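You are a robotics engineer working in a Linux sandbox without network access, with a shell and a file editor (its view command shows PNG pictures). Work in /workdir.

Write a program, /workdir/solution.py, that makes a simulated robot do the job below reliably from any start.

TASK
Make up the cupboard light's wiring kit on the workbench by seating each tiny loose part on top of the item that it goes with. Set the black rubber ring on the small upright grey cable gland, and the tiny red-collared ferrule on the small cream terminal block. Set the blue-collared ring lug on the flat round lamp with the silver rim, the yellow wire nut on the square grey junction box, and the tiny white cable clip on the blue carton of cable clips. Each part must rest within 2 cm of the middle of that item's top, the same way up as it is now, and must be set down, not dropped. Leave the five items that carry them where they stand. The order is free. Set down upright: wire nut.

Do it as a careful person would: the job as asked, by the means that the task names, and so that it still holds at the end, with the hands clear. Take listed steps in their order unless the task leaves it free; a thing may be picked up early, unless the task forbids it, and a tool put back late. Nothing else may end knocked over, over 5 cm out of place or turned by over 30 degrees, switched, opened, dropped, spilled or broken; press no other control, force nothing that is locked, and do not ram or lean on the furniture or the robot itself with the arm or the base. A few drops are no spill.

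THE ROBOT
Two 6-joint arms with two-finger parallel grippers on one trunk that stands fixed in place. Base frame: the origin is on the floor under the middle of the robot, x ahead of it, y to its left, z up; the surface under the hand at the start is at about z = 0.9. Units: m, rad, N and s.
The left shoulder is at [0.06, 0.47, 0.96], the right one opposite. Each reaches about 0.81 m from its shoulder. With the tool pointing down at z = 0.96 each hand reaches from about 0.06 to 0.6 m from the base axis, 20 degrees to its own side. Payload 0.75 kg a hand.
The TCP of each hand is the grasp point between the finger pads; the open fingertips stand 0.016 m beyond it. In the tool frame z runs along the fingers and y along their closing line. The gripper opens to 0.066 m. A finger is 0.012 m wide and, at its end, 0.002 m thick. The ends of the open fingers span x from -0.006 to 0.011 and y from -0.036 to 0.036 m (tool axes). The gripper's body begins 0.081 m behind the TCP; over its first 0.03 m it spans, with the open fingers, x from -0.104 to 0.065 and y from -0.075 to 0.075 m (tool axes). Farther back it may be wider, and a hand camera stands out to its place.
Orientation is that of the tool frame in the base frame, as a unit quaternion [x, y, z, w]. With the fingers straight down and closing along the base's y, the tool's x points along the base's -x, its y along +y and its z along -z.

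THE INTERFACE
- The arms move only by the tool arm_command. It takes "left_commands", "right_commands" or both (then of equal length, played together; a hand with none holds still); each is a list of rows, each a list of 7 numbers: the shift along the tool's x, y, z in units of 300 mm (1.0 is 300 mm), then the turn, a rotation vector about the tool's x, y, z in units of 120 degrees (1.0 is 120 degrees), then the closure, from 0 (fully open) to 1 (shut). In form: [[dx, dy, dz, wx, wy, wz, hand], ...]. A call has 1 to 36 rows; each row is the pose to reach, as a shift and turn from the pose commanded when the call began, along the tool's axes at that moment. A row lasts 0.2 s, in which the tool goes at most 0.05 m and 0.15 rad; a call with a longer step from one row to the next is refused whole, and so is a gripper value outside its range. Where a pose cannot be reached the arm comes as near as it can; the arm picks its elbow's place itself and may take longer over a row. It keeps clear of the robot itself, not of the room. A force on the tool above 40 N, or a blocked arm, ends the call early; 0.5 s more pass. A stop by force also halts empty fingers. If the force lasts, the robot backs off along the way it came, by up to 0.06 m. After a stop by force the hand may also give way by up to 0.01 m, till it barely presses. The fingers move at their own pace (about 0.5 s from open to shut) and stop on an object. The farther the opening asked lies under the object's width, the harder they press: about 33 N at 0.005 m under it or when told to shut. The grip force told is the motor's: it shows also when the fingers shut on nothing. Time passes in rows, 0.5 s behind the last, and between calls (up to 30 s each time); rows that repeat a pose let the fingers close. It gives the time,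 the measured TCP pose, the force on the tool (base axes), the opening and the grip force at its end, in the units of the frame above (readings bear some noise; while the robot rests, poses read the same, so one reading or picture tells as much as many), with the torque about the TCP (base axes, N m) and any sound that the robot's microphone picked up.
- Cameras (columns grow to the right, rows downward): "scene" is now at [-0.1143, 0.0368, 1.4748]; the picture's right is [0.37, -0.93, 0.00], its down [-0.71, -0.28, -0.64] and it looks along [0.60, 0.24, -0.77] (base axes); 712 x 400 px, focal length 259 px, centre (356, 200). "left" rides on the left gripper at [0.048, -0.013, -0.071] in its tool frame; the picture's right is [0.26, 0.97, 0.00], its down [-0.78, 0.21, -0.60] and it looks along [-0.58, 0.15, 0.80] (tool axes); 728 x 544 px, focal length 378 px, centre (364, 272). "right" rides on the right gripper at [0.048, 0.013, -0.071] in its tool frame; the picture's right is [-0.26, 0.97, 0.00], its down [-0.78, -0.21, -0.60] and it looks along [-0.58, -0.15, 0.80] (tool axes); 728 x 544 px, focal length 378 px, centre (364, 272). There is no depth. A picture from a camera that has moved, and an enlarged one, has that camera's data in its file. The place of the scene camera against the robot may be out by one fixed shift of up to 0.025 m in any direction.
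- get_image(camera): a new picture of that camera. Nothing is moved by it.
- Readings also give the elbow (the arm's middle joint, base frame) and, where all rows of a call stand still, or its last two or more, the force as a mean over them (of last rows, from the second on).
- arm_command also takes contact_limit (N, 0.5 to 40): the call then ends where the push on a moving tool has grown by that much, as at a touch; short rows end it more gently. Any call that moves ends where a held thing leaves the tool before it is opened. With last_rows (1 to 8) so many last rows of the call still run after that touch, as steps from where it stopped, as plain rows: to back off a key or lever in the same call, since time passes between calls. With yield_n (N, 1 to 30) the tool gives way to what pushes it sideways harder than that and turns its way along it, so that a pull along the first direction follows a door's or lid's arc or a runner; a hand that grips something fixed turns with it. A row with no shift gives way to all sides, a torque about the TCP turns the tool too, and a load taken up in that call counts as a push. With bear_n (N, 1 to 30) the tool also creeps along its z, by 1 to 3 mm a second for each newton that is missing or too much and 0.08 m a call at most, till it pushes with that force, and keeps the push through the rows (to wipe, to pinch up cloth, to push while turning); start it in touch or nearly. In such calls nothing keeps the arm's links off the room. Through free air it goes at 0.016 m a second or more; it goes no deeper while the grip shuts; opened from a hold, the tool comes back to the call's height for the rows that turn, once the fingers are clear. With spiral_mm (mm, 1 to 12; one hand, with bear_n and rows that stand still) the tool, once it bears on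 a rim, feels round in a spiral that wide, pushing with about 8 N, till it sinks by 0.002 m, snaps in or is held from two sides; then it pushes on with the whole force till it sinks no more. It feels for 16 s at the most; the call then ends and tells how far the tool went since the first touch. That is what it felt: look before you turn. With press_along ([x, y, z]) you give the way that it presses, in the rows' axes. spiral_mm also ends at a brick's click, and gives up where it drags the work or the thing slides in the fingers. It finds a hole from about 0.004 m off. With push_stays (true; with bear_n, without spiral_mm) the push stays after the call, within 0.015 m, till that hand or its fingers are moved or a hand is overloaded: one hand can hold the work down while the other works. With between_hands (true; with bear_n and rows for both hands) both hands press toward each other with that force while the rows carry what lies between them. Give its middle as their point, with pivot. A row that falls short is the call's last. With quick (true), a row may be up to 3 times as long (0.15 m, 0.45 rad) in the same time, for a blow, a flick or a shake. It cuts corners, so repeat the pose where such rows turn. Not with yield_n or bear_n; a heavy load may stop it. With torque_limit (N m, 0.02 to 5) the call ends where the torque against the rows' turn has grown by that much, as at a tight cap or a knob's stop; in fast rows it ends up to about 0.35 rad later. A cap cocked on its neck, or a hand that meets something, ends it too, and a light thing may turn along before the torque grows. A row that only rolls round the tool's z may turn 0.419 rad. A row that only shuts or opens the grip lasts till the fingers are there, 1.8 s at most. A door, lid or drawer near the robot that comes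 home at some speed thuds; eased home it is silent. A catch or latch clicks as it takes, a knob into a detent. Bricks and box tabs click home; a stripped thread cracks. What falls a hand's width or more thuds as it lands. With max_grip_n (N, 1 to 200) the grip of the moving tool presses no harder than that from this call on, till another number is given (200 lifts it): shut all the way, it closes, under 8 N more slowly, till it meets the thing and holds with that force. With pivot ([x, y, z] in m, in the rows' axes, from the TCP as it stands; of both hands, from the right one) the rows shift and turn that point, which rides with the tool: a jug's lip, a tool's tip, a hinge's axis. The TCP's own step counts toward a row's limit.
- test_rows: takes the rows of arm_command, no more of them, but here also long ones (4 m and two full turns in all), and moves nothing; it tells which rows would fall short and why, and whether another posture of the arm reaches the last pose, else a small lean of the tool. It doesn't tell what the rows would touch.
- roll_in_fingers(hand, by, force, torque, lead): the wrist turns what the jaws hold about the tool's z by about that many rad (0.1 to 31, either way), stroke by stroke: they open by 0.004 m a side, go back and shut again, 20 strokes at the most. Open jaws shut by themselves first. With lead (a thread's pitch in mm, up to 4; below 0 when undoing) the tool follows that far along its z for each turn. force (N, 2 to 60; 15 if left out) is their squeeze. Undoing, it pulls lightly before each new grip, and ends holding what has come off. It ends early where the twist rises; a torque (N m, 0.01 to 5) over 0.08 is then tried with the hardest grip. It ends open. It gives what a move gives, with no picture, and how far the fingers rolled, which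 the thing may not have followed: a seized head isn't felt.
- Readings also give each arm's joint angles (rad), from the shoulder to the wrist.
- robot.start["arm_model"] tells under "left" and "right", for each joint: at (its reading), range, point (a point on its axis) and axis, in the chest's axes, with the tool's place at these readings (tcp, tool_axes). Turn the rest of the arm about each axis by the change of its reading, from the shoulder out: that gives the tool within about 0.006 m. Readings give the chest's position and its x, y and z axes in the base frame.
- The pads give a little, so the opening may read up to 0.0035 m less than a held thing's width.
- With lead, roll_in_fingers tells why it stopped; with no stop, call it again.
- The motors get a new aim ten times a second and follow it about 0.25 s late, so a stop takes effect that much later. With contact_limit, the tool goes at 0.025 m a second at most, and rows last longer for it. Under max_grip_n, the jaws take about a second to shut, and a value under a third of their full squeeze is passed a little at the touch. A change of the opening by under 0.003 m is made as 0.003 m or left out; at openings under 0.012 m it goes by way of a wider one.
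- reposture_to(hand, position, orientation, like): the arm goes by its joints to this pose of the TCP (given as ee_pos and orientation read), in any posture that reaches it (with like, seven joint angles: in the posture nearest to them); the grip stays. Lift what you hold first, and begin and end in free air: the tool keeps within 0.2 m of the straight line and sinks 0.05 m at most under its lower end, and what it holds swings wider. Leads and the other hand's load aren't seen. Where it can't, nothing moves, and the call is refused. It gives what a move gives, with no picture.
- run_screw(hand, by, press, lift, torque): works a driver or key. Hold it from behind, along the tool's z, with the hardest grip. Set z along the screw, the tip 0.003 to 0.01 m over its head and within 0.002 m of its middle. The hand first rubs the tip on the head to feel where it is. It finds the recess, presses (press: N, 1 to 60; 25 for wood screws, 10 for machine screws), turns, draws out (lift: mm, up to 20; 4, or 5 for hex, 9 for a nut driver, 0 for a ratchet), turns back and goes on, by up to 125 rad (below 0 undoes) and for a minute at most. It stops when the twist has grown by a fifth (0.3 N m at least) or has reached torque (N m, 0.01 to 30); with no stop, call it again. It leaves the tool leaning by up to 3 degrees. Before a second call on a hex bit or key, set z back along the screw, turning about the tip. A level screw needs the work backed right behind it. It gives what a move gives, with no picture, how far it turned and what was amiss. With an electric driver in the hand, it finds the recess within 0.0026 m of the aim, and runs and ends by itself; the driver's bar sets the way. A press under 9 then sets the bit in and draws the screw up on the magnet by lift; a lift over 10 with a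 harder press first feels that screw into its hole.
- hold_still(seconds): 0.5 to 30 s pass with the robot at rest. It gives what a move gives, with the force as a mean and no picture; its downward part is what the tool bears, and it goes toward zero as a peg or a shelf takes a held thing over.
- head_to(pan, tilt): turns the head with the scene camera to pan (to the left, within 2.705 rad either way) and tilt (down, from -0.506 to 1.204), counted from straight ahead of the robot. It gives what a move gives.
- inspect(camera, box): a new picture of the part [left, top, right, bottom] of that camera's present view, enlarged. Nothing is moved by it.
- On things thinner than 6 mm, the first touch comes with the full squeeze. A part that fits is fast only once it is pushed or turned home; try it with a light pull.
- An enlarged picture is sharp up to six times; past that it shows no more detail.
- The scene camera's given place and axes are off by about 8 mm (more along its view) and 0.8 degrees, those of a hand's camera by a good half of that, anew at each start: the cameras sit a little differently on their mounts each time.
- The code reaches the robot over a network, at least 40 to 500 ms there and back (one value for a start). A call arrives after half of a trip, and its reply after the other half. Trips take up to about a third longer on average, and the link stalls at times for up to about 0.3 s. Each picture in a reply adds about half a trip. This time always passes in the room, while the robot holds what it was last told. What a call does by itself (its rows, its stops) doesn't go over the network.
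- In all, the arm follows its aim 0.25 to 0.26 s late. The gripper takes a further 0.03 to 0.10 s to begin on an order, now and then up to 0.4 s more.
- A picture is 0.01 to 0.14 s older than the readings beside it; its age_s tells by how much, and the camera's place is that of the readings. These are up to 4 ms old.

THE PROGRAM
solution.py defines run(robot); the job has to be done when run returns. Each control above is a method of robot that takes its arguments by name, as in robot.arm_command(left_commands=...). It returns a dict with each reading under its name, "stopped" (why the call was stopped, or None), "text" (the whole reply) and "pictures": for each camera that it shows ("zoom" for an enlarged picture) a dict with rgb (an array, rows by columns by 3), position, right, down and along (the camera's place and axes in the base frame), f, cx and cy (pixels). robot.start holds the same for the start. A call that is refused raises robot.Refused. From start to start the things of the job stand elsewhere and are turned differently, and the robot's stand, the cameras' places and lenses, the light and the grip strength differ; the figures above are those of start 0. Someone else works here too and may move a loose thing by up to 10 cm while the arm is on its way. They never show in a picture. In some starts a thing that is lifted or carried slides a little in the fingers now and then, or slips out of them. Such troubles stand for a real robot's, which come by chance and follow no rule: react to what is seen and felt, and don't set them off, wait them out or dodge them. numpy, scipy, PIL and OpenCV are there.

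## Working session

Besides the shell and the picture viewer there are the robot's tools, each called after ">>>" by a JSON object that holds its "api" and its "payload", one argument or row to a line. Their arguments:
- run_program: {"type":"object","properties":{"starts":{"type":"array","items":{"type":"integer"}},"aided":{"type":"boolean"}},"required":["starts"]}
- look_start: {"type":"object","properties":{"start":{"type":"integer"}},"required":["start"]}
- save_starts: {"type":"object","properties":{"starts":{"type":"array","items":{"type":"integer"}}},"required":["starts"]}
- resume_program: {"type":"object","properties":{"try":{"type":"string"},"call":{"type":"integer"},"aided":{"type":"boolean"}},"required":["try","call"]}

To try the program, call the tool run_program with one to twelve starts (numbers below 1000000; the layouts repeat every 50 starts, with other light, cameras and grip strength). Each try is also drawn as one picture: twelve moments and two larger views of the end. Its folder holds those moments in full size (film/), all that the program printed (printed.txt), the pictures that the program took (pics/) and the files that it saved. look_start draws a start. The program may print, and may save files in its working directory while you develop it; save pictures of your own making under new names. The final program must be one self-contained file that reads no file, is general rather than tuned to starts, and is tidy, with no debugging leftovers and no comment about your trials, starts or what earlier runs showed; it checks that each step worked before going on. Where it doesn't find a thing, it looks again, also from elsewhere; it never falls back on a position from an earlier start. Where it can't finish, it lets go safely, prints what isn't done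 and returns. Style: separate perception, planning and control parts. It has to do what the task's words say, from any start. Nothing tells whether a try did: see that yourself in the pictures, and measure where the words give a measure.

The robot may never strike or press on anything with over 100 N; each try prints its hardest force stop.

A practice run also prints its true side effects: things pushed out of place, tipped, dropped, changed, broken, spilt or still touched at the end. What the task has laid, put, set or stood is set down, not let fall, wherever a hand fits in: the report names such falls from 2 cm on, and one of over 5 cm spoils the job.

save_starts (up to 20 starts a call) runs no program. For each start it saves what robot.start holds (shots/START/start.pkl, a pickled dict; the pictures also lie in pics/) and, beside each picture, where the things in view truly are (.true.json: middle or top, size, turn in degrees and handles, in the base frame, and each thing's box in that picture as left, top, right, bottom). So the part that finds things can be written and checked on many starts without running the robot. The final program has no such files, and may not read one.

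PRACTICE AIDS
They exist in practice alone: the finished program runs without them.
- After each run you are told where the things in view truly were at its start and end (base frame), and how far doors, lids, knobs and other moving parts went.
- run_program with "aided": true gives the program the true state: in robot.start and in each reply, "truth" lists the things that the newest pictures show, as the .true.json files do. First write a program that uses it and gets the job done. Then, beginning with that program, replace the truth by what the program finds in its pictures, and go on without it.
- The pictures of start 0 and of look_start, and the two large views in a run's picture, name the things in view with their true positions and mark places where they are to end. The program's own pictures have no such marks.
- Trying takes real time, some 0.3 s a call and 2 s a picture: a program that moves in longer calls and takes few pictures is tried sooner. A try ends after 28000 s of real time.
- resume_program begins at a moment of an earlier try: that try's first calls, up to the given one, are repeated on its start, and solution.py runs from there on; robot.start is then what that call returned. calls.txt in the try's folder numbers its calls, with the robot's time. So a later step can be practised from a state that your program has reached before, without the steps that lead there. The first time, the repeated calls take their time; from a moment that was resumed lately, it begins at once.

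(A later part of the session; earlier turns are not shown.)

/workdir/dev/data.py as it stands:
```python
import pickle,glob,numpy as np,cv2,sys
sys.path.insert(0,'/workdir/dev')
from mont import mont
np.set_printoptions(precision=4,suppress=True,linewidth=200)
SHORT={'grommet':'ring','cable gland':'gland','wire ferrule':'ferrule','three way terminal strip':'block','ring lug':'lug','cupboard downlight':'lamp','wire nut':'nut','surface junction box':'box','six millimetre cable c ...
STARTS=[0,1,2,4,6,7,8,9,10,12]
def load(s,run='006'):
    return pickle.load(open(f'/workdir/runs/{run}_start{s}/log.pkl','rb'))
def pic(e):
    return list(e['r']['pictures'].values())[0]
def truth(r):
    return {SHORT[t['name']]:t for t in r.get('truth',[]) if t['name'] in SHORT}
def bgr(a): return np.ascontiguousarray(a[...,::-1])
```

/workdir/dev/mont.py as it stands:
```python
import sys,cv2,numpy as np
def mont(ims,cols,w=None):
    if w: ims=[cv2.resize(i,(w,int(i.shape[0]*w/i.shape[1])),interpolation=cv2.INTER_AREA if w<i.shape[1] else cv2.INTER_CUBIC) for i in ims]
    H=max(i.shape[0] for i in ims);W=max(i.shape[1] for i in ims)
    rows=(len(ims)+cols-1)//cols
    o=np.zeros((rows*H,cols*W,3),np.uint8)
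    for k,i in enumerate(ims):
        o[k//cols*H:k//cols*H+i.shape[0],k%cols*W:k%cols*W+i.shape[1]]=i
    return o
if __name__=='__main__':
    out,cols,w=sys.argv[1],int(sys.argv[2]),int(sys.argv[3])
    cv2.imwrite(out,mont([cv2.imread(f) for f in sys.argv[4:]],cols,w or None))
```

```bash
cd /workdir; python dev/mont.py pics/t27.png 3 560 $(ls runs/013_start102/pics/*_zoom.png | sort | head -3); head -c 600 runs/013_start102/printed.txt
```

```text
Trouble: the wire nut is not where it was.
```

View /workdir/pics/t27.png

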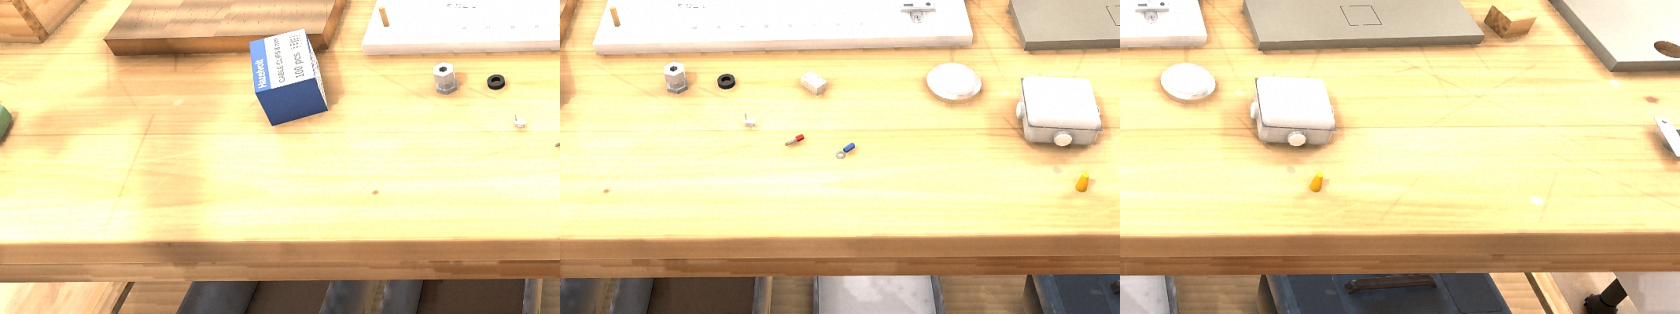

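```bash
cd /workdir; cat src/*.py > solution.py; python -c "import solution"; python -m pyflakes solution.py 2>&1 | head; awk 'length>120' solution.py | wc -l; grep -n -i -E "debug|truth|pickle|open\(" solution.py | grep -v -E "arm\.open|self\.open|def open"; diff solution_clean_v5.py solution.py
```

```text
python3.13: No module named pyflakes
0
148c148,150
< THINGS = [CARTON, BOX, LAMP, NUT, RING, LUG, FERRULE, GLAND, BLOCK, CLIP]
---
> DISTINCT = [CARTON, BOX, LAMP, NUT, RING, LUG, FERRULE]
> PLAIN = [GLAND, BLOCK, CLIP]        # small and pale, so that one may pass for another
> THINGS = DISTINCT + PLAIN
754c756
<     def confirm(self, shot, reach=12 * MM, calibrated=True):
---
>     def confirm(self, shot, reach=12 * MM, things=THINGS, calibrated=True):
758,759c760,762
<         for thing, spot in list(self.world.now.items()):
<             pose, distance = spot.pose, norm(spot.pose.foot - view.camera.position)
---
>         for thing in filter(self.world.pose, things):
>             pose = self.world.pose(thing)
>             distance = norm(pose.foot - view.camera.position)
1256,1257c1259,1260
<         for shot in shots:
<             self.lookout.confirm(shot, 55 * MM, calibrated=False)
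---
>         for things, shot in product((DISTINCT, PLAIN), shots):
>             self.lookout.confirm(shot, 55 * MM, things, calibrated=False)
```

>>> {"api": "run_program", "payload": {
  "starts": [30,31,32,33,34,35,36,37,38,39]
}}

```text
start 30: the program ran to its end; ended at 371 s after 183 calls; force stops 0; side effects: none; picture: runs/022_start30/film.png
truly, at the start (base frame, m): wire nut middle [0.329, -0.257, 0.911], turned -121.0 degrees; surface junction box middle [0.454, -0.284, 0.92], turned -177.0 degrees; ring lug middle [0.294, -0.151, 0.903], turned -149.0 degrees; cupboard downlight middle [0.475, -0.032, 0.906], turned 25.0 degrees; wire ferrule middle [0.328, 0.002, 0.903], turned 77.0 degrees; three way terminal strip middle [0.495, 0.163, 0.907], turned -7.0 degrees; grommet middle [0.307, 0.235, 0.903], turned -99.0 degrees; cable gland middle [0.42, 0.071, 0.915], turned -93.0 degrees; six millimetre cable clip middle [0.345, 0.098, 0.904], turned -6.0 degrees; cable clip box middle [0.433, 0.369, 0.927], turned -125.0 degrees; front panel dowel middle [0.584, 0.272, 0.931], slid to 0.0 (shut 0.0, open 0.01); hinge plate screw middle [0.637, -0.131, 0.928], turned to 0.0 degrees (shut 0.0, open 1080.0); middle panel dowel middle [0.664, 0.274, 0.931], slid to 0.0 (shut 0.0, open 0.01); misplaced screw middle [0.669, 0.079, 0.917], turned to 1080.0 degrees (shut 0.0, open 1080.0)
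truly, at the end (base frame, m): wire nut middle [0.453, -0.283, 0.951], turned -136.0 degrees; surface junction box middle [0.454, -0.284, 0.92], turned -177.0 degrees; cupboard downlight middle [0.478, -0.036, 0.906], turned 25.0 degrees; three way terminal strip middle [0.497, 0.162, 0.907], turned -7.0 degrees; grommet middle [0.42, 0.072, 0.933], turned -118.0 degrees; cable gland middle [0.422, 0.07, 0.915], turned -94.0 degrees; six millimetre cable clip middle [0.432, 0.374, 0.959], turned 29.0 degrees; cable clip box middle [0.431, 0.371, 0.927], turned -126.0 degrees; moisture meter power button middle [0.346, 0.695, 0.929], slid to -0.0 (shut 0.0, open 0.002); moisture meter middle [0.377, 0.702, 0.913], turned -78.0 degrees; press-in hinge middle [0.364, -0.753, 0.912], turned -10.0 degrees; distance meter power button middle [0.343, 0.793, 0.931], slid to -0.0 (shut 0.0, open 0.002); measure button middle [0.373, 0.79, 0.931], slid to -0.0 (shut 0.0, open 0.002); distance meter middle [0.37, 0.79, 0.914], turned -96.0 degrees; glue block middle [0.59, -0.62, 0.915], turned -76.0 degrees; press-in hinge middle [0.334, -0.904, 0.912], turned 6.0 degrees
truly, parts that move: front panel dowel slides from 0 (shut) to 10 (open) mm: 0 at the start, 0 to 0 on the way, 0 at the end; hinge plate screw turns from 0 (shut) to 1080 (open) degrees: 0 at the start, 0 to 0 on the way, 0 at the end; middle panel dowel slides from 0 (shut) to 10 (open) mm: 0 at the start, 0 to 0 on the way, 0 at the end; misplaced screw turns from 0 (shut) to 1080 (open) degrees: 1080 at the start, 1080 to 1080 on the way, 1080 at the end; moisture meter power button slides from 0 (shut) to 2 (open) mm: -0 at the start, -0 to -0 on the way, -0 at the end; distance meter power button slides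 from 0 (shut) to 2 (open) mm: -0 at the start, -0 to -0 on the way, -0 at the end; measure button slides from 0 (shut) to 2 (open) mm: -0 at the start, -0 to -0 on the way, -0 at the end; hinge plate screw thread slides from 0 (shut) to 9 (open) mm: 0 at the start, 0 to 0 on the way, 0 at the end
Trouble: the rubber ring is not where it was.

start 31: the program ran to its end; ended at 330 s after 187 calls; force stops 0; side effects: none; picture: runs/022_start31/film.png
truly, at the start (base frame, m): wire nut middle [0.273, -0.236, 0.911], turned 42.0 degrees; surface junction box middle [0.455, -0.194, 0.92], turned 74.0 degrees; ring lug middle [0.308, -0.137, 0.903], turned -70.0 degrees; cupboard downlight middle [0.459, -0.056, 0.906], turned 97.0 degrees; wire ferrule middle [0.444, 0.003, 0.903], turned -168.0 degrees; three way terminal strip middle [0.405, 0.068, 0.907], turned 98.0 degrees; grommet middle [0.449, 0.111, 0.903], turned 41.0 degrees; cable gland middle [0.436, 0.16, 0.915], turned 47.0 degrees; six millimetre cable clip middle [0.358, 0.126, 0.904], turned -35.0 degrees; cable clip box middle [0.473, 0.314, 0.927], turned -58.0 degrees; front panel dowel middle [0.584, 0.272, 0.931], slid to 0.0 (shut 0.0, open 0.01); hinge plate screw middle [0.637, -0.132, 0.928], turned to 0.0 degrees (shut 0.0, open 1080.0); hinge plate screw thread middle [0.637, -0.132, 0.923], slid to 0.0 (shut 0.0, open 0.009); misplaced screw middle [0.669, 0.079, 0.917], turned to 1080.0 degrees (shut 0.0, open 1080.0)
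truly, at the end (base frame, m): wire nut middle [0.454, -0.195, 0.951], turned 43.0 degrees; surface junction box middle [0.456, -0.194, 0.92], turned 73.0 degrees; cupboard downlight middle [0.464, -0.056, 0.906], turned 97.0 degrees; three way terminal strip middle [0.406, 0.067, 0.907], turned 98.0 degrees; grommet middle [0.436, 0.16, 0.933], turned 42.0 degrees; cable gland middle [0.436, 0.161, 0.915], turned 47.0 degrees; six millimetre cable clip middle [0.473, 0.315, 0.959], turned -15.0 degrees; cable clip box middle [0.473, 0.314, 0.927], turned -58.0 degrees; moisture meter power button middle [0.347, 0.695, 0.929], slid to -0.0 (shut 0.0, open 0.002); moisture meter middle [0.377, 0.701, 0.913], turned -78.0 degrees; press-in hinge middle [0.364, -0.753, 0.912], turned -10.0 degrees; distance meter middle [0.37, 0.79, 0.914], turned -96.0 degrees; glue block middle [0.59, -0.62, 0.915], turned -76.0 degrees; press-in hinge middle [0.334, -0.904, 0.912], turned 6.0 degrees; plinth strip middle [0.6, -0.42, 0.908], turned -88.0 degrees; oak worktop offcut middle [0.64, 0.49, 0.914], turned -88.0 degrees
truly, parts that move: front panel dowel slides from 0 (shut) to 10 (open) mm: 0 at the start, 0 to 0 on the way, 0 at the end; hinge plate screw turns from 0 (shut) to 1080 (open) degrees: 0 at the start, 0 to 0 on the way, 0 at the end; hinge plate screw thread slides from 0 (shut) to 9 (open) mm: 0 at the start, 0 to 0 on the way, 0 at the end; misplaced screw turns from 0 (shut) to 1080 (open) degrees: 1080 at the start, 1080 to 1080 on the way, 1080 at the end; middle panel dowel slides from 0 (shut) to 10 (open) mm: 0 at the start, 0 to 0 on the way, 0 at the end; moisture meter power button slides from 0 (shut) to 2 (open) mm: -0 at the start, -0 to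 -0 on the way, -0 at the end; cam lock turns from 0 (shut) to 180 (open) degrees: 0 at the start, 0 to 0 on the way, 0 at the end; front runner screw turns from 0 (shut) to 1080 (open) degrees: 0 at the start, 0 to 0 on the way, 0 at the end
Trouble: the wire nut is not where it was.

start 32: the program ran to its end; ended at 314 s after 166 calls; force stops 0; side effects: none; picture: runs/022_start32/film.png
truly, at the start (base frame, m): wire nut middle [0.463, -0.278, 0.911], turned 74.0 degrees; surface junction box middle [0.411, -0.197, 0.92], turned 153.0 degrees; cupboard downlight middle [0.458, -0.039, 0.906], turned -109.0 degrees; three way terminal strip middle [0.472, 0.036, 0.907], turned -26.0 degrees; grommet middle [0.453, 0.179, 0.903], turned -98.0 degrees; cable gland middle [0.412, 0.066, 0.915], turned -31.0 degrees; six millimetre cable clip middle [0.305, 0.273, 0.904], turned 88.0 degrees; cable clip box middle [0.443, 0.353, 0.927], turned 166.0 degrees; press-in hinge middle [0.364, -0.753, 0.912], turned -10.0 degrees; press-in hinge middle [0.334, -0.904, 0.912], turned 6.0 degrees; glue block middle [0.59, -0.62, 0.915], turned -76.0 degrees; front panel dowel middle [0.584, 0.272, 0.931], slid to 0.0 (shut 0.0, open 0.01); bar handle middle [0.4, -1.0, 0.905], turned -20.0 degrees; seated hinge middle [0.49, -0.993, 0.919], turned -89.0 degrees; middle panel dowel middle [0.664, 0.274, 0.931], slid to 0.0 (shut 0.0, open 0.01); bored door middle [0.65, -0.89, 0.909], turned -89.0 degrees
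truly, at the end (base frame, m): wire nut middle [0.412, -0.197, 0.951], turned 104.0 degrees; surface junction box middle [0.411, -0.197, 0.92], turned 153.0 degrees; cupboard downlight middle [0.459, -0.038, 0.906], turned -109.0 degrees; three way terminal strip middle [0.475, 0.034, 0.907], turned -26.0 degrees; grommet middle [0.413, 0.066, 0.933], turned -114.0 degrees; cable gland middle [0.413, 0.066, 0.915], turned -33.0 degrees; six millimetre cable clip middle [0.441, 0.35, 0.959], turned 120.0 degrees; cable clip box middle [0.442, 0.352, 0.927], turned 166.0 degrees; moisture meter power button middle [0.347, 0.695, 0.929], slid to -0.0 (shut 0.0, open 0.002); moisture meter middle [0.377, 0.701, 0.913], turned -78.0 degrees; press-in hinge middle [0.364, -0.753, 0.912], turned -10.0 degrees; distance meter power button middle [0.344, 0.793, 0.931], slid to -0.0 (shut 0.0, open 0.002); measure button middle [0.373, 0.79, 0.931], slid to -0.0 (shut 0.0, open 0.002); distance meter middle [0.37, 0.79, 0.914], turned -96.0 degrees; glue block middle [0.59, -0.62, 0.915], turned -76.0 degrees; press-in hinge middle [0.334, -0.904, 0.912], turned 6.0 degrees
truly, parts that move: front panel dowel slides from 0 (shut) to 10 (open) mm: 0 at the start, 0 to 0 on the way, 0 at the end; middle panel dowel slides from 0 (shut) to 10 (open) mm: 0 at the start, 0 to 0 on the way, 0 at the end; moisture meter power button slides from 0 (shut) to 2 (open) mm: -0 at the start, -0 to -0 on the way, -0 at the end; distance meter power button slides from 0 (shut) to 2 (open) mm: -0 at the start, -0 to -0 on the way, -0 at the end; measure button slides from 0 (shut) to 2 (open) mm: -0 at the start, -0 to -0 on the way, -0 at the end; misplaced screw turns from 0 (shut) to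 1080 (open) degrees: 1080 at the start, 1080 to 1080 on the way, 1080 at the end; hinge plate screw turns from 0 (shut) to 1080 (open) degrees: 0 at the start, 0 to 0 on the way, 0 at the end; front runner screw turns from 0 (shut) to 1080 (open) degrees: 0 at the start, 0 to 0 on the way, 0 at the end

start 33: the program ran to its end; ended at 317 s after 183 calls; force stops 0; side effects: none; picture: runs/022_start33/film.png
truly, at the start (base frame, m): wire nut middle [0.371, -0.049, 0.911], turned -172.0 degrees; surface junction box middle [0.485, -0.226, 0.92], turned 179.0 degrees; ring lug middle [0.457, -0.106, 0.903], turned 78.0 degrees; cupboard downlight middle [0.534, -0.079, 0.906], turned -26.0 degrees; three way terminal strip middle [0.499, 0.054, 0.907], turned -104.0 degrees; grommet middle [0.389, 0.228, 0.903], turned -159.0 degrees; cable gland middle [0.503, 0.148, 0.915], turned 115.0 degrees; six millimetre cable clip middle [0.405, 0.132, 0.904], turned -70.0 degrees; cable clip box middle [0.508, 0.409, 0.927], turned 53.0 degrees; front panel dowel middle [0.634, 0.322, 0.931], slid to 0.0 (shut 0.0, open 0.01); hinge plate screw middle [0.687, -0.082, 0.928], turned to 0.0 degrees (shut 0.0, open 1080.0)
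truly, at the end (base frame, m): wire nut middle [0.49, -0.232, 0.951], turned 159.0 degrees; surface junction box middle [0.49, -0.234, 0.92], turned 180.0 degrees; ring lug middle [0.54, -0.078, 0.915], turned 45.0 degrees; cupboard downlight middle [0.534, -0.078, 0.906], turned -26.0 degrees; three way terminal strip middle [0.5, 0.051, 0.907], turned -104.0 degrees; grommet middle [0.504, 0.147, 0.933], turned -157.0 degrees; cable gland middle [0.505, 0.146, 0.915], turned 116.0 degrees; six millimetre cable clip middle [0.506, 0.407, 0.959], turned -30.0 degrees; cable clip box middle [0.507, 0.408, 0.927], turned 54.0 degrees; press-in hinge middle [0.414, -0.703, 0.912], turned -10.0 degrees; moisture meter power button middle [0.397, 0.745, 0.929], slid to -0.0 (shut 0.0, open 0.002); moisture meter middle [0.427, 0.751, 0.913], turned -78.0 degrees; press-in hinge middle [0.384, -0.854, 0.912], turned 6.0 degrees; distance meter middle [0.42, 0.84, 0.914], turned -96.0 degrees; glue block middle [0.64, -0.57, 0.915], turned -76.0 degrees; oak worktop offcut middle [0.69, 0.54, 0.914], turned -88.0 degrees
truly, parts that move: front panel dowel slides from 0 (shut) to 10 (open) mm: 0 at the start, 0 to 0 on the way, 0 at the end; hinge plate screw turns from 0 (shut) to 1080 (open) degrees: 0 at the start, 0 to 0 on the way, 0 at the end; middle panel dowel slides from 0 (shut) to 10 (open) mm: 0 at the start, 0 to 0 on the way, 0 at the end; moisture meter power button slides from 0 (shut) to 2 (open) mm: -0 at the start, -0 to -0 on the way, -0 at the end; distance meter power button slides from 0 (shut) to 2 (open) mm: -0 at the start, -0 to -0 on the way, -0 at the end; measure button slides from 0 (shut) to 2 (open) mm: -0 at the start, -0 to -0 on the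 way, -0 at the end; misplaced screw turns from 0 (shut) to 1080 (open) degrees: 1080 at the start, 1080 to 1080 on the way, 1080 at the end; cam lock turns from 0 (shut) to 180 (open) degrees: 0 at the start, 0 to 0 on the way, 0 at the end

start 34: the program ran to its end; ended at 382 s after 185 calls; force stops 0; side effects: none; picture: runs/022_start34/film.png
truly, at the start (base frame, m): wire nut middle [0.28, -0.207, 0.911], turned 126.0 degrees; surface junction box middle [0.37, -0.292, 0.92], turned -25.0 degrees; ring lug middle [0.519, -0.074, 0.903], turned -93.0 degrees; cupboard downlight middle [0.454, -0.101, 0.906], turned -92.0 degrees; wire ferrule middle [0.459, 0.096, 0.903], turned 138.0 degrees; three way terminal strip middle [0.504, 0.076, 0.907], turned 54.0 degrees; grommet middle [0.272, 0.012, 0.903], turned -90.0 degrees; cable gland middle [0.361, 0.023, 0.915], turned 60.0 degrees; six millimetre cable clip middle [0.457, 0.125, 0.904], turned 96.0 degrees; cable clip box middle [0.34, 0.199, 0.927], turned 29.0 degrees; hinge plate screw middle [0.637, -0.182, 0.928], turned to 0.0 degrees (shut 0.0, open 1080.0); front panel dowel middle [0.584, 0.222, 0.931], slid to 0.0 (shut 0.0, open 0.01); misplaced screw middle [0.669, 0.029, 0.917], turned to 1080.0 degrees (shut 0.0, open 1080.0); middle panel dowel middle [0.664, 0.224, 0.931], slid to 0.0 (shut 0.0, open 0.01); cam lock middle [0.726, -0.224, 0.918], turned to 0.0 degrees (shut 0.0, open 180.0)
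truly, at the end (base frame, m): wire nut middle [0.372, -0.291, 0.951], turned 111.0 degrees; surface junction box middle [0.371, -0.292, 0.92], turned -25.0 degrees; ring lug middle [0.454, -0.104, 0.915], turned -105.0 degrees; cupboard downlight middle [0.455, -0.1, 0.906], turned -92.0 degrees; three way terminal strip middle [0.505, 0.074, 0.907], turned 54.0 degrees; grommet middle [0.361, 0.021, 0.933], turned -74.0 degrees; cable gland middle [0.363, 0.021, 0.915], turned 60.0 degrees; six millimetre cable clip middle [0.34, 0.199, 0.959], turned 105.0 degrees; cable clip box middle [0.341, 0.199, 0.927], turned 29.0 degrees; moisture meter middle [0.377, 0.651, 0.913], turned -78.0 degrees; distance meter power button middle [0.344, 0.743, 0.931], slid to -0.0 (shut 0.0, open 0.002); measure button middle [0.373, 0.74, 0.931], slid to -0.0 (shut 0.0, open 0.002); distance meter middle [0.37, 0.74, 0.914], turned -96.0 degrees; press-in hinge middle [0.364, -0.803, 0.912], turned -10.0 degrees; rubber mallet middle [0.345, 0.911, 0.927], turned -87.0 degrees; glue block middle [0.59, -0.67, 0.915], turned -76.0 degrees
truly, parts that move: hinge plate screw turns from 0 (shut) to 1080 (open) degrees: 0 at the start, 0 to 0 on the way, 0 at the end; front panel dowel slides from 0 (shut) to 10 (open) mm: 0 at the start, 0 to 0 on the way, 0 at the end; misplaced screw turns from 0 (shut) to 1080 (open) degrees: 1080 at the start, 1080 to 1080 on the way, 1080 at the end; middle panel dowel slides from 0 (shut) to 10 (open) mm: 0 at the start, 0 to 0 on the way, 0 at the end; cam lock turns from 0 (shut) to 180 (open) degrees: 0 at the start, 0 to 0 on the way, 0 at the end; distance meter power button slides from 0 (shut) to 2 (open) mm: -0 at the start, -0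 to -0 on the way, -0 at the end; measure button slides from 0 (shut) to 2 (open) mm: -0 at the start, -0 to -0 on the way, -0 at the end; back runner screw turns from 0 (shut) to 1080 (open) degrees: 0 at the start, 0 to 0 on the way, 0 at the end
Trouble: the cable clip is not where it was.

start 35: the program ran to its end; ended at 315 s after 164 calls; force stops 0; side effects: none; picture: runs/022_start35/film.png
truly, at the start (base frame, m): wire nut middle [0.375, -0.169, 0.911], turned 110.0 degrees; surface junction box middle [0.428, -0.324, 0.92], turned 137.0 degrees; ring lug middle [0.354, -0.094, 0.903], turned -118.0 degrees; cupboard downlight middle [0.493, -0.127, 0.906], turned -5.0 degrees; wire ferrule middle [0.4, 0.037, 0.903], turned -10.0 degrees; three way terminal strip middle [0.542, 0.1, 0.907], turned -69.0 degrees; grommet middle [0.324, 0.151, 0.903], turned -160.0 degrees; cable gland middle [0.487, 0.047, 0.915], turned 67.0 degrees; six millimetre cable clip middle [0.365, 0.219, 0.904], turned 57.0 degrees; cable clip box middle [0.452, 0.292, 0.927], turned 12.0 degrees; front panel dowel middle [0.634, 0.222, 0.931], slid to 0.0 (shut 0.0, open 0.01)
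truly, at the end (base frame, m): wire nut middle [0.429, -0.323, 0.951], turned 95.0 degrees; surface junction box middle [0.429, -0.324, 0.92], turned 137.0 degrees; ring lug middle [0.49, -0.131, 0.915], turned -135.0 degrees; cupboard downlight middle [0.494, -0.126, 0.906], turned -5.0 degrees; wire ferrule middle [0.543, 0.099, 0.917], turned -46.0 degrees; three way terminal strip middle [0.543, 0.098, 0.907], turned -69.0 degrees; grommet middle [0.485, 0.049, 0.933], turned -157.0 degrees; cable gland middle [0.487, 0.047, 0.915], turned 68.0 degrees; six millimetre cable clip middle [0.452, 0.293, 0.959], turned 106.0 degrees; cable clip box middle [0.452, 0.292, 0.927], turned 12.0 degrees; moisture meter power button middle [0.397, 0.645, 0.929], slid to -0.0 (shut 0.0, open 0.002); moisture meter middle [0.427, 0.651, 0.913], turned -78.0 degrees; distance meter power button middle [0.394, 0.743, 0.931], slid to -0.0 (shut 0.0, open 0.002); measure button middle [0.423, 0.74, 0.931], slid to -0.0 (shut 0.0, open 0.002); distance meter middle [0.42, 0.74, 0.914], turned -96.0 degrees; press-in hinge middle [0.414, -0.803, 0.912], turned -10.0 degrees
truly, parts that move: front panel dowel slides from 0 (shut) to 10 (open) mm: 0 at the start, 0 to 0 on the way, 0 at the end; moisture meter power button slides from 0 (shut) to 2 (open) mm: -0 at the start, -0 to -0 on the way, -0 at the end; middle panel dowel slides from 0 (shut) to 10 (open) mm: 0 at the start, 0 to 0 on the way, 0 at the end; hinge plate screw turns from 0 (shut) to 1080 (open) degrees: 0 at the start, 0 to 0 on the way, 0 at the end; distance meter power button slides from 0 (shut) to 2 (open) mm: -0 at the start, -0 to -0 on the way, -0 at the end; measure button slides from 0 (shut) to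 2 (open) mm: -0 at the start, -0 to -0 on the way, -0 at the end; misplaced screw turns from 0 (shut) to 1080 (open) degrees: 1080 at the start, 1080 to 1080 on the way, 1080 at the end; back runner screw turns from 0 (shut) to 1080 (open) degrees: 0 at the start, 0 to 0 on the way, 0 at the end

start 36: the program ran to its end; ended at 442 s after 219 calls; force stops 0; side effects: none; picture: runs/022_start36/film.png
truly, at the start (base frame, m): wire nut middle [0.309, -0.26, 0.911], turned 71.0 degrees; surface junction box middle [0.478, -0.356, 0.92], turned -16.0 degrees; ring lug middle [0.344, -0.123, 0.903], turned -64.0 degrees; cupboard downlight middle [0.451, -0.242, 0.906], turned 3.0 degrees; three way terminal strip middle [0.384, -0.079, 0.907], turned 27.0 degrees; grommet middle [0.453, -0.012, 0.903], turned 123.0 degrees; cable gland middle [0.509, 0.047, 0.915], turned 150.0 degrees; six millimetre cable clip middle [0.281, 0.052, 0.904], turned -99.0 degrees; cable clip box middle [0.395, 0.143, 0.927], turned 112.0 degrees; hinge plate screw middle [0.637, -0.182, 0.928], turned to 0.0 degrees (shut 0.0, open 1080.0); hinge plate screw thread middle [0.637, -0.182, 0.923], slid to 0.0 (shut 0.0, open 0.009); front panel dowel middle [0.584, 0.222, 0.931], slid to 0.0 (shut 0.0, open 0.01); plinth strip middle [0.6, -0.47, 0.908], turned -88.0 degrees; misplaced screw middle [0.669, 0.029, 0.917], turned to 1080.0 degrees (shut 0.0, open 1080.0); cam lock middle [0.726, -0.224, 0.918], turned to 0.0 degrees (shut 0.0, open 180.0); cross rail with cam bolt middle [0.727, -0.276, 0.925], turned -88.0 degrees
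truly, at the end (base frame, m): wire nut middle [0.48, -0.356, 0.951], turned 41.0 degrees; surface junction box middle [0.479, -0.355, 0.92], turned -16.0 degrees; ring lug middle [0.444, -0.247, 0.915], turned -107.0 degrees; cupboard downlight middle [0.445, -0.239, 0.906], turned 2.0 degrees; wire ferrule middle [0.386, -0.078, 0.917], turned 30.0 degrees; three way terminal strip middle [0.385, -0.078, 0.907], turned 27.0 degrees; grommet middle [0.505, 0.048, 0.933], turned 135.0 degrees; cable gland middle [0.51, 0.047, 0.915], turned 150.0 degrees; six millimetre cable clip middle [0.392, 0.142, 0.959], turned -76.0 degrees; cable clip box middle [0.393, 0.142, 0.927], turned 112.0 degrees; moisture meter power button middle [0.347, 0.645, 0.929], slid to -0.0 (shut 0.0, open 0.002); moisture meter middle [0.377, 0.651, 0.913], turned -78.0 degrees; distance meter power button middle [0.344, 0.743, 0.931], slid to -0.0 (shut 0.0, open 0.002); measure button middle [0.373, 0.74, 0.931], slid to -0.0 (shut 0.0, open 0.002); distance meter middle [0.37, 0.74, 0.914], turned -96.0 degrees; press-in hinge middle [0.364, -0.803, 0.912], turned -10.0 degrees
truly, parts that move: hinge plate screw turns from 0 (shut) to 1080 (open) degrees: 0 at the start, 0 to 0 on the way, 0 at the end; hinge plate screw thread slides from 0 (shut) to 9 (open) mm: 0 at the start, 0 to 0 on the way, 0 at the end; front panel dowel slides from 0 (shut) to 10 (open) mm: 0 at the start, 0 to 0 on the way, 0 at the end; misplaced screw turns from 0 (shut) to 1080 (open) degrees: 1080 at the start, 1080 to 1080 on the way, 1080 at the end; cam lock turns from 0 (shut) to 180 (open) degrees: 0 at the start, 0 to 0 on the way, 0 at the end; middle panel dowel slides from 0 (shut) to 10 (open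) mm: 0 at the start, 0 to 0 on the way, 0 at the end; moisture meter power button slides from 0 (shut) to 2 (open) mm: -0 at the start, -0 to -0 on the way, -0 at the end; distance meter power button slides from 0 (shut) to 2 (open) mm: -0 at the start, -0 to -0 on the way, -0 at the end
Trouble: the ring lug is not where it was.

start 37: the program ran to its end; ended at 329 s after 167 calls; force stops 0; side effects: none; picture: runs/022_start37/film.png
truly, at the start (base frame, m): wire nut middle [0.368, -0.232, 0.911], turned 139.0 degrees; surface junction box middle [0.503, -0.21, 0.92], turned 74.0 degrees; ring lug middle [0.366, -0.138, 0.903], turned 58.0 degrees; cupboard downlight middle [0.437, -0.055, 0.906], turned 4.0 degrees; wire ferrule middle [0.509, -0.055, 0.903], turned 38.0 degrees; three way terminal strip middle [0.508, -0.004, 0.907], turned 68.0 degrees; grommet middle [0.451, 0.112, 0.903], turned -72.0 degrees; cable gland middle [0.513, 0.18, 0.915], turned -180.0 degrees; six millimetre cable clip middle [0.344, 0.059, 0.904], turned -170.0 degrees; cable clip box middle [0.444, 0.284, 0.927], turned 63.0 degrees; front panel dowel middle [0.634, 0.222, 0.931], slid to 0.0 (shut 0.0, open 0.01)
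truly, at the end (base frame, m): wire nut middle [0.501, -0.211, 0.951], turned 139.0 degrees; surface junction box middle [0.503, -0.21, 0.92], turned 74.0 degrees; ring lug middle [0.443, -0.051, 0.915], turned 60.0 degrees; cupboard downlight middle [0.438, -0.053, 0.906], turned 4.0 degrees; three way terminal strip middle [0.509, -0.006, 0.907], turned 69.0 degrees; grommet middle [0.515, 0.178, 0.933], turned -58.0 degrees; cable gland middle [0.515, 0.179, 0.915], turned -180.0 degrees; six millimetre cable clip middle [0.444, 0.285, 0.959], turned -165.0 degrees; cable clip box middle [0.444, 0.284, 0.927], turned 62.0 degrees; moisture meter power button middle [0.396, 0.645, 0.929], slid to -0.0 (shut 0.0, open 0.002); moisture meter middle [0.427, 0.652, 0.913], turned -78.0 degrees; distance meter power button middle [0.393, 0.743, 0.931], slid to -0.0 (shut 0.0, open 0.002); measure button middle [0.423, 0.74, 0.931], slid to -0.0 (shut 0.0, open 0.002); distance meter middle [0.42, 0.74, 0.914], turned -96.0 degrees; press-in hinge middle [0.414, -0.803, 0.912], turned -10.0 degrees; rubber mallet middle [0.395, 0.911, 0.927], turned -87.0 degrees
truly, parts that move: front panel dowel slides from 0 (shut) to 10 (open) mm: 0 at the start, 0 to 0 on the way, 0 at the end; moisture meter power button slides from 0 (shut) to 2 (open) mm: -0 at the start, -0 to -0 on the way, -0 at the end; middle panel dowel slides from 0 (shut) to 10 (open) mm: 0 at the start, 0 to 0 on the way, 0 at the end; hinge plate screw turns from 0 (shut) to 1080 (open) degrees: 0 at the start, 0 to 0 on the way, 0 at the end; distance meter power button slides from 0 (shut) to 2 (open) mm: -0 at the start, -0 to -0 on the way, -0 at the end; measure button slides from 0 (shut) to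 2 (open) mm: -0 at the start, -0 to -0 on the way, -0 at the end; misplaced screw turns from 0 (shut) to 1080 (open) degrees: 1080 at the start, 1080 to 1080 on the way, 1080 at the end; hinge plate screw thread slides from 0 (shut) to 9 (open) mm: 0 at the start, 0 to 0 on the way, 0 at the end

start 38: the program ran to its end; ended at 293 s after 161 calls; force stops 0; side effects: none; picture: runs/022_start38/film.png
truly, at the start (base frame, m): wire nut middle [0.288, -0.097, 0.911], turned 24.0 degrees; surface junction box middle [0.461, -0.169, 0.92], turned 120.0 degrees; ring lug middle [0.362, -0.111, 0.903], turned -38.0 degrees; cupboard downlight middle [0.383, 0.079, 0.906], turned 18.0 degrees; wire ferrule middle [0.323, 0.185, 0.903], turned 103.0 degrees; three way terminal strip middle [0.471, 0.088, 0.907], turned 170.0 degrees; grommet middle [0.486, 0.142, 0.903], turned -43.0 degrees; cable gland middle [0.476, 0.205, 0.915], turned 177.0 degrees; six millimetre cable clip middle [0.39, 0.4, 0.904], turned -70.0 degrees; cable clip box middle [0.414, 0.303, 0.927], turned 174.0 degrees; front panel dowel middle [0.584, 0.322, 0.931], slid to 0.0 (shut 0.0, open 0.01); hinge plate screw middle [0.637, -0.082, 0.928], turned to 0.0 degrees (shut 0.0, open 1080.0); middle panel dowel middle [0.664, 0.324, 0.931], slid to 0.0 (shut 0.0, open 0.01); misplaced screw middle [0.669, 0.129, 0.917], turned to 1080.0 degrees (shut 0.0, open 1080.0)
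truly, at the end (base frame, m): wire nut middle [0.458, -0.168, 0.951], turned 8.0 degrees; surface junction box middle [0.459, -0.166, 0.92], turned 120.0 degrees; cupboard downlight middle [0.379, 0.084, 0.906], turned 17.0 degrees; wire ferrule middle [0.472, 0.087, 0.917], turned 165.0 degrees; three way terminal strip middle [0.472, 0.088, 0.907], turned 170.0 degrees; grommet middle [0.475, 0.207, 0.933], turned -27.0 degrees; cable gland middle [0.477, 0.204, 0.915], turned 177.0 degrees; six millimetre cable clip middle [0.414, 0.301, 0.959], turned -75.0 degrees; cable clip box middle [0.413, 0.303, 0.927], turned 174.0 degrees; press-in hinge middle [0.364, -0.703, 0.912], turned -10.0 degrees; moisture meter power button middle [0.347, 0.745, 0.929], slid to -0.0 (shut 0.0, open 0.002); moisture meter middle [0.377, 0.751, 0.913], turned -78.0 degrees; measure button middle [0.373, 0.84, 0.931], slid to -0.0 (shut 0.0, open 0.002); distance meter power button middle [0.344, 0.843, 0.931], slid to -0.0 (shut 0.0, open 0.002); distance meter middle [0.37, 0.84, 0.914], turned -96.0 degrees; press-in hinge middle [0.334, -0.854, 0.912], turned 6.0 degrees
truly, parts that move: front panel dowel slides from 0 (shut) to 10 (open) mm: 0 at the start, 0 to 0 on the way, 0 at the end; hinge plate screw turns from 0 (shut) to 1080 (open) degrees: 0 at the start, 0 to 0 on the way, 0 at the end; middle panel dowel slides from 0 (shut) to 10 (open) mm: 0 at the start, 0 to 0 on the way, 0 at the end; misplaced screw turns from 0 (shut) to 1080 (open) degrees: 1080 at the start, 1080 to 1080 on the way, 1080 at the end; moisture meter power button slides from 0 (shut) to 2 (open) mm: -0 at the start, -0 to -0 on the way, -0 at the end; distance meter power button slides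 from 0 (shut) to 2 (open) mm: -0 at the start, -0 to -0 on the way, -0 at the end; measure button slides from 0 (shut) to 2 (open) mm: -0 at the start, -0 to -0 on the way, -0 at the end; back runner screw turns from 0 (shut) to 1080 (open) degrees: 0 at the start, 0 to 0 on the way, 0 at the end

start 39: the program ran to its end; ended at 348 s after 185 calls; force stops 0; side effects: none; picture: runs/022_start39/film.png
truly, at the start (base frame, m): surface junction box middle [0.374, -0.254, 0.92], turned 43.0 degrees; cupboard downlight middle [0.488, -0.085, 0.906], turned 163.0 degrees; wire ferrule middle [0.354, 0.098, 0.903], turned -13.0 degrees; three way terminal strip middle [0.451, 0.071, 0.907], turned 114.0 degrees; grommet middle [0.443, 0.017, 0.903], turned 84.0 degrees; cable gland middle [0.392, 0.034, 0.915], turned 109.0 degrees; six millimetre cable clip middle [0.325, 0.194, 0.904], turned -130.0 degrees; cable clip box middle [0.418, 0.326, 0.927], turned 132.0 degrees; press-in hinge middle [0.364, -0.753, 0.912], turned -10.0 degrees; press-in hinge middle [0.334, -0.904, 0.912], turned 6.0 degrees; glue block middle [0.59, -0.62, 0.915], turned -76.0 degrees; bar handle middle [0.4, -1.0, 0.905], turned -20.0 degrees; seated hinge middle [0.49, -0.993, 0.919], turned -89.0 degrees; front panel dowel middle [0.584, 0.272, 0.931], slid to 0.0 (shut 0.0, open 0.01); bored door middle [0.65, -0.89, 0.909], turned -89.0 degrees; plinth strip middle [0.6, -0.42, 0.908], turned -88.0 degrees
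truly, at the end (base frame, m): wire nut middle [0.376, -0.252, 0.951], turned 159.0 degrees; surface junction box middle [0.375, -0.253, 0.92], turned 43.0 degrees; ring lug middle [0.486, -0.089, 0.915], turned -105.0 degrees; cupboard downlight middle [0.486, -0.084, 0.906], turned 163.0 degrees; three way terminal strip middle [0.453, 0.071, 0.907], turned 114.0 degrees; grommet middle [0.393, 0.034, 0.933], turned 68.0 degrees; cable gland middle [0.392, 0.036, 0.915], turned 108.0 degrees; six millimetre cable clip middle [0.418, 0.325, 0.959], turned -61.0 degrees; cable clip box middle [0.418, 0.326, 0.927], turned 132.0 degrees; moisture meter middle [0.377, 0.702, 0.913], turned -78.0 degrees; press-in hinge middle [0.364, -0.753, 0.912], turned -10.0 degrees; measure button middle [0.373, 0.79, 0.931], slid to -0.0 (shut 0.0, open 0.002); distance meter power button middle [0.343, 0.793, 0.931], slid to -0.0 (shut 0.0, open 0.002); distance meter middle [0.37, 0.79, 0.914], turned -96.0 degrees; glue block middle [0.59, -0.62, 0.915], turned -76.0 degrees; press-in hinge middle [0.334, -0.904, 0.912], turned 6.0 degrees
truly, parts that move: front panel dowel slides from 0 (shut) to 10 (open) mm: 0 at the start, 0 to 0 on the way, 0 at the end; middle panel dowel slides from 0 (shut) to 10 (open) mm: 0 at the start, 0 to 0 on the way, 0 at the end; distance meter power button slides from 0 (shut) to 2 (open) mm: -0 at the start, -0 to -0 on the way, -0 at the end; measure button slides from 0 (shut) to 2 (open) mm: -0 at the start, -0 to -0 on the way, -0 at the end; misplaced screw turns from 0 (shut) to 1080 (open) degrees: 1080 at the start, 1080 to 1080 on the way, 1080 at the end; hinge plate screw turns from 0 (shut) to 1080 (open) degrees: 0 at the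 start, 0 to 0 on the way, 0 at the end; hinge plate screw thread slides from 0 (shut) to 9 (open) mm: 0 at the start, 0 to 0 on the way, 0 at the end; moisture meter power button slides from 0 (shut) to 2 (open) mm: -0 at the start, -0 to -0 on the way, -0 at the end
Trouble: the cable clip is not where it was.
```

>>> {"api": "save_starts", "payload": {
  "starts": [30,31,32,33,34,35,36,37,38,39]
}}

```text
shots/30: start.pkl, pics/000_scene.true.json, pics/000_right.true.json, pics/000_left.true.json
shots/31: start.pkl, pics/000_scene.true.json, pics/000_right.true.json, pics/000_left.true.json
shots/32: start.pkl, pics/000_scene.true.json, pics/000_right.true.json, pics/000_left.true.json
shots/33: start.pkl, pics/000_scene.true.json, pics/000_right.true.json, pics/000_left.true.json
shots/34: start.pkl, pics/000_scene.true.json, pics/000_right.true.json, pics/000_left.true.json
shots/35: start.pkl, pics/000_scene.true.json, pics/000_right.true.json, pics/000_left.true.json
shots/36: start.pkl, pics/000_scene.true.json, pics/000_right.true.json, pics/000_left.true.json
shots/37: start.pkl, pics/000_scene.true.json, pics/000_right.true.json, pics/000_left.true.json
shots/38: start.pkl, pics/000_scene.true.json, pics/000_right.true.json, pics/000_left.true.json
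shots/39: start.pkl, pics/000_scene.true.json, pics/000_right.true.json, pics/000_left.true.json
```

```bash
cd /workdir; cat src/*.py | cmp - solution.py && cmp solution.py runs/022_start30/solution.py && echo "same as tried"; python dev/endview.py pics/end022.png block,lamp,gland,box,carton runs/022_start3?; for d in runs/022_start3?; do echo $d $(ls $d/pics/*_zoom.png | wc -l) $(cat $d/printed.txt); done
```

```text
same as tried
runs/022_start30 9 Trouble: the rubber ring is not where it was.
runs/022_start31 9 Trouble: the wire nut is not where it was.
runs/022_start32 6
runs/022_start33 6
runs/022_start34 9 Trouble: the cable clip is not where it was.
runs/022_start35 6
runs/022_start36 9 Trouble: the ring lug is not where it was.
runs/022_start37 6
runs/022_start38 6
runs/022_start39 9 Trouble: the cable clip is not where it was.
```

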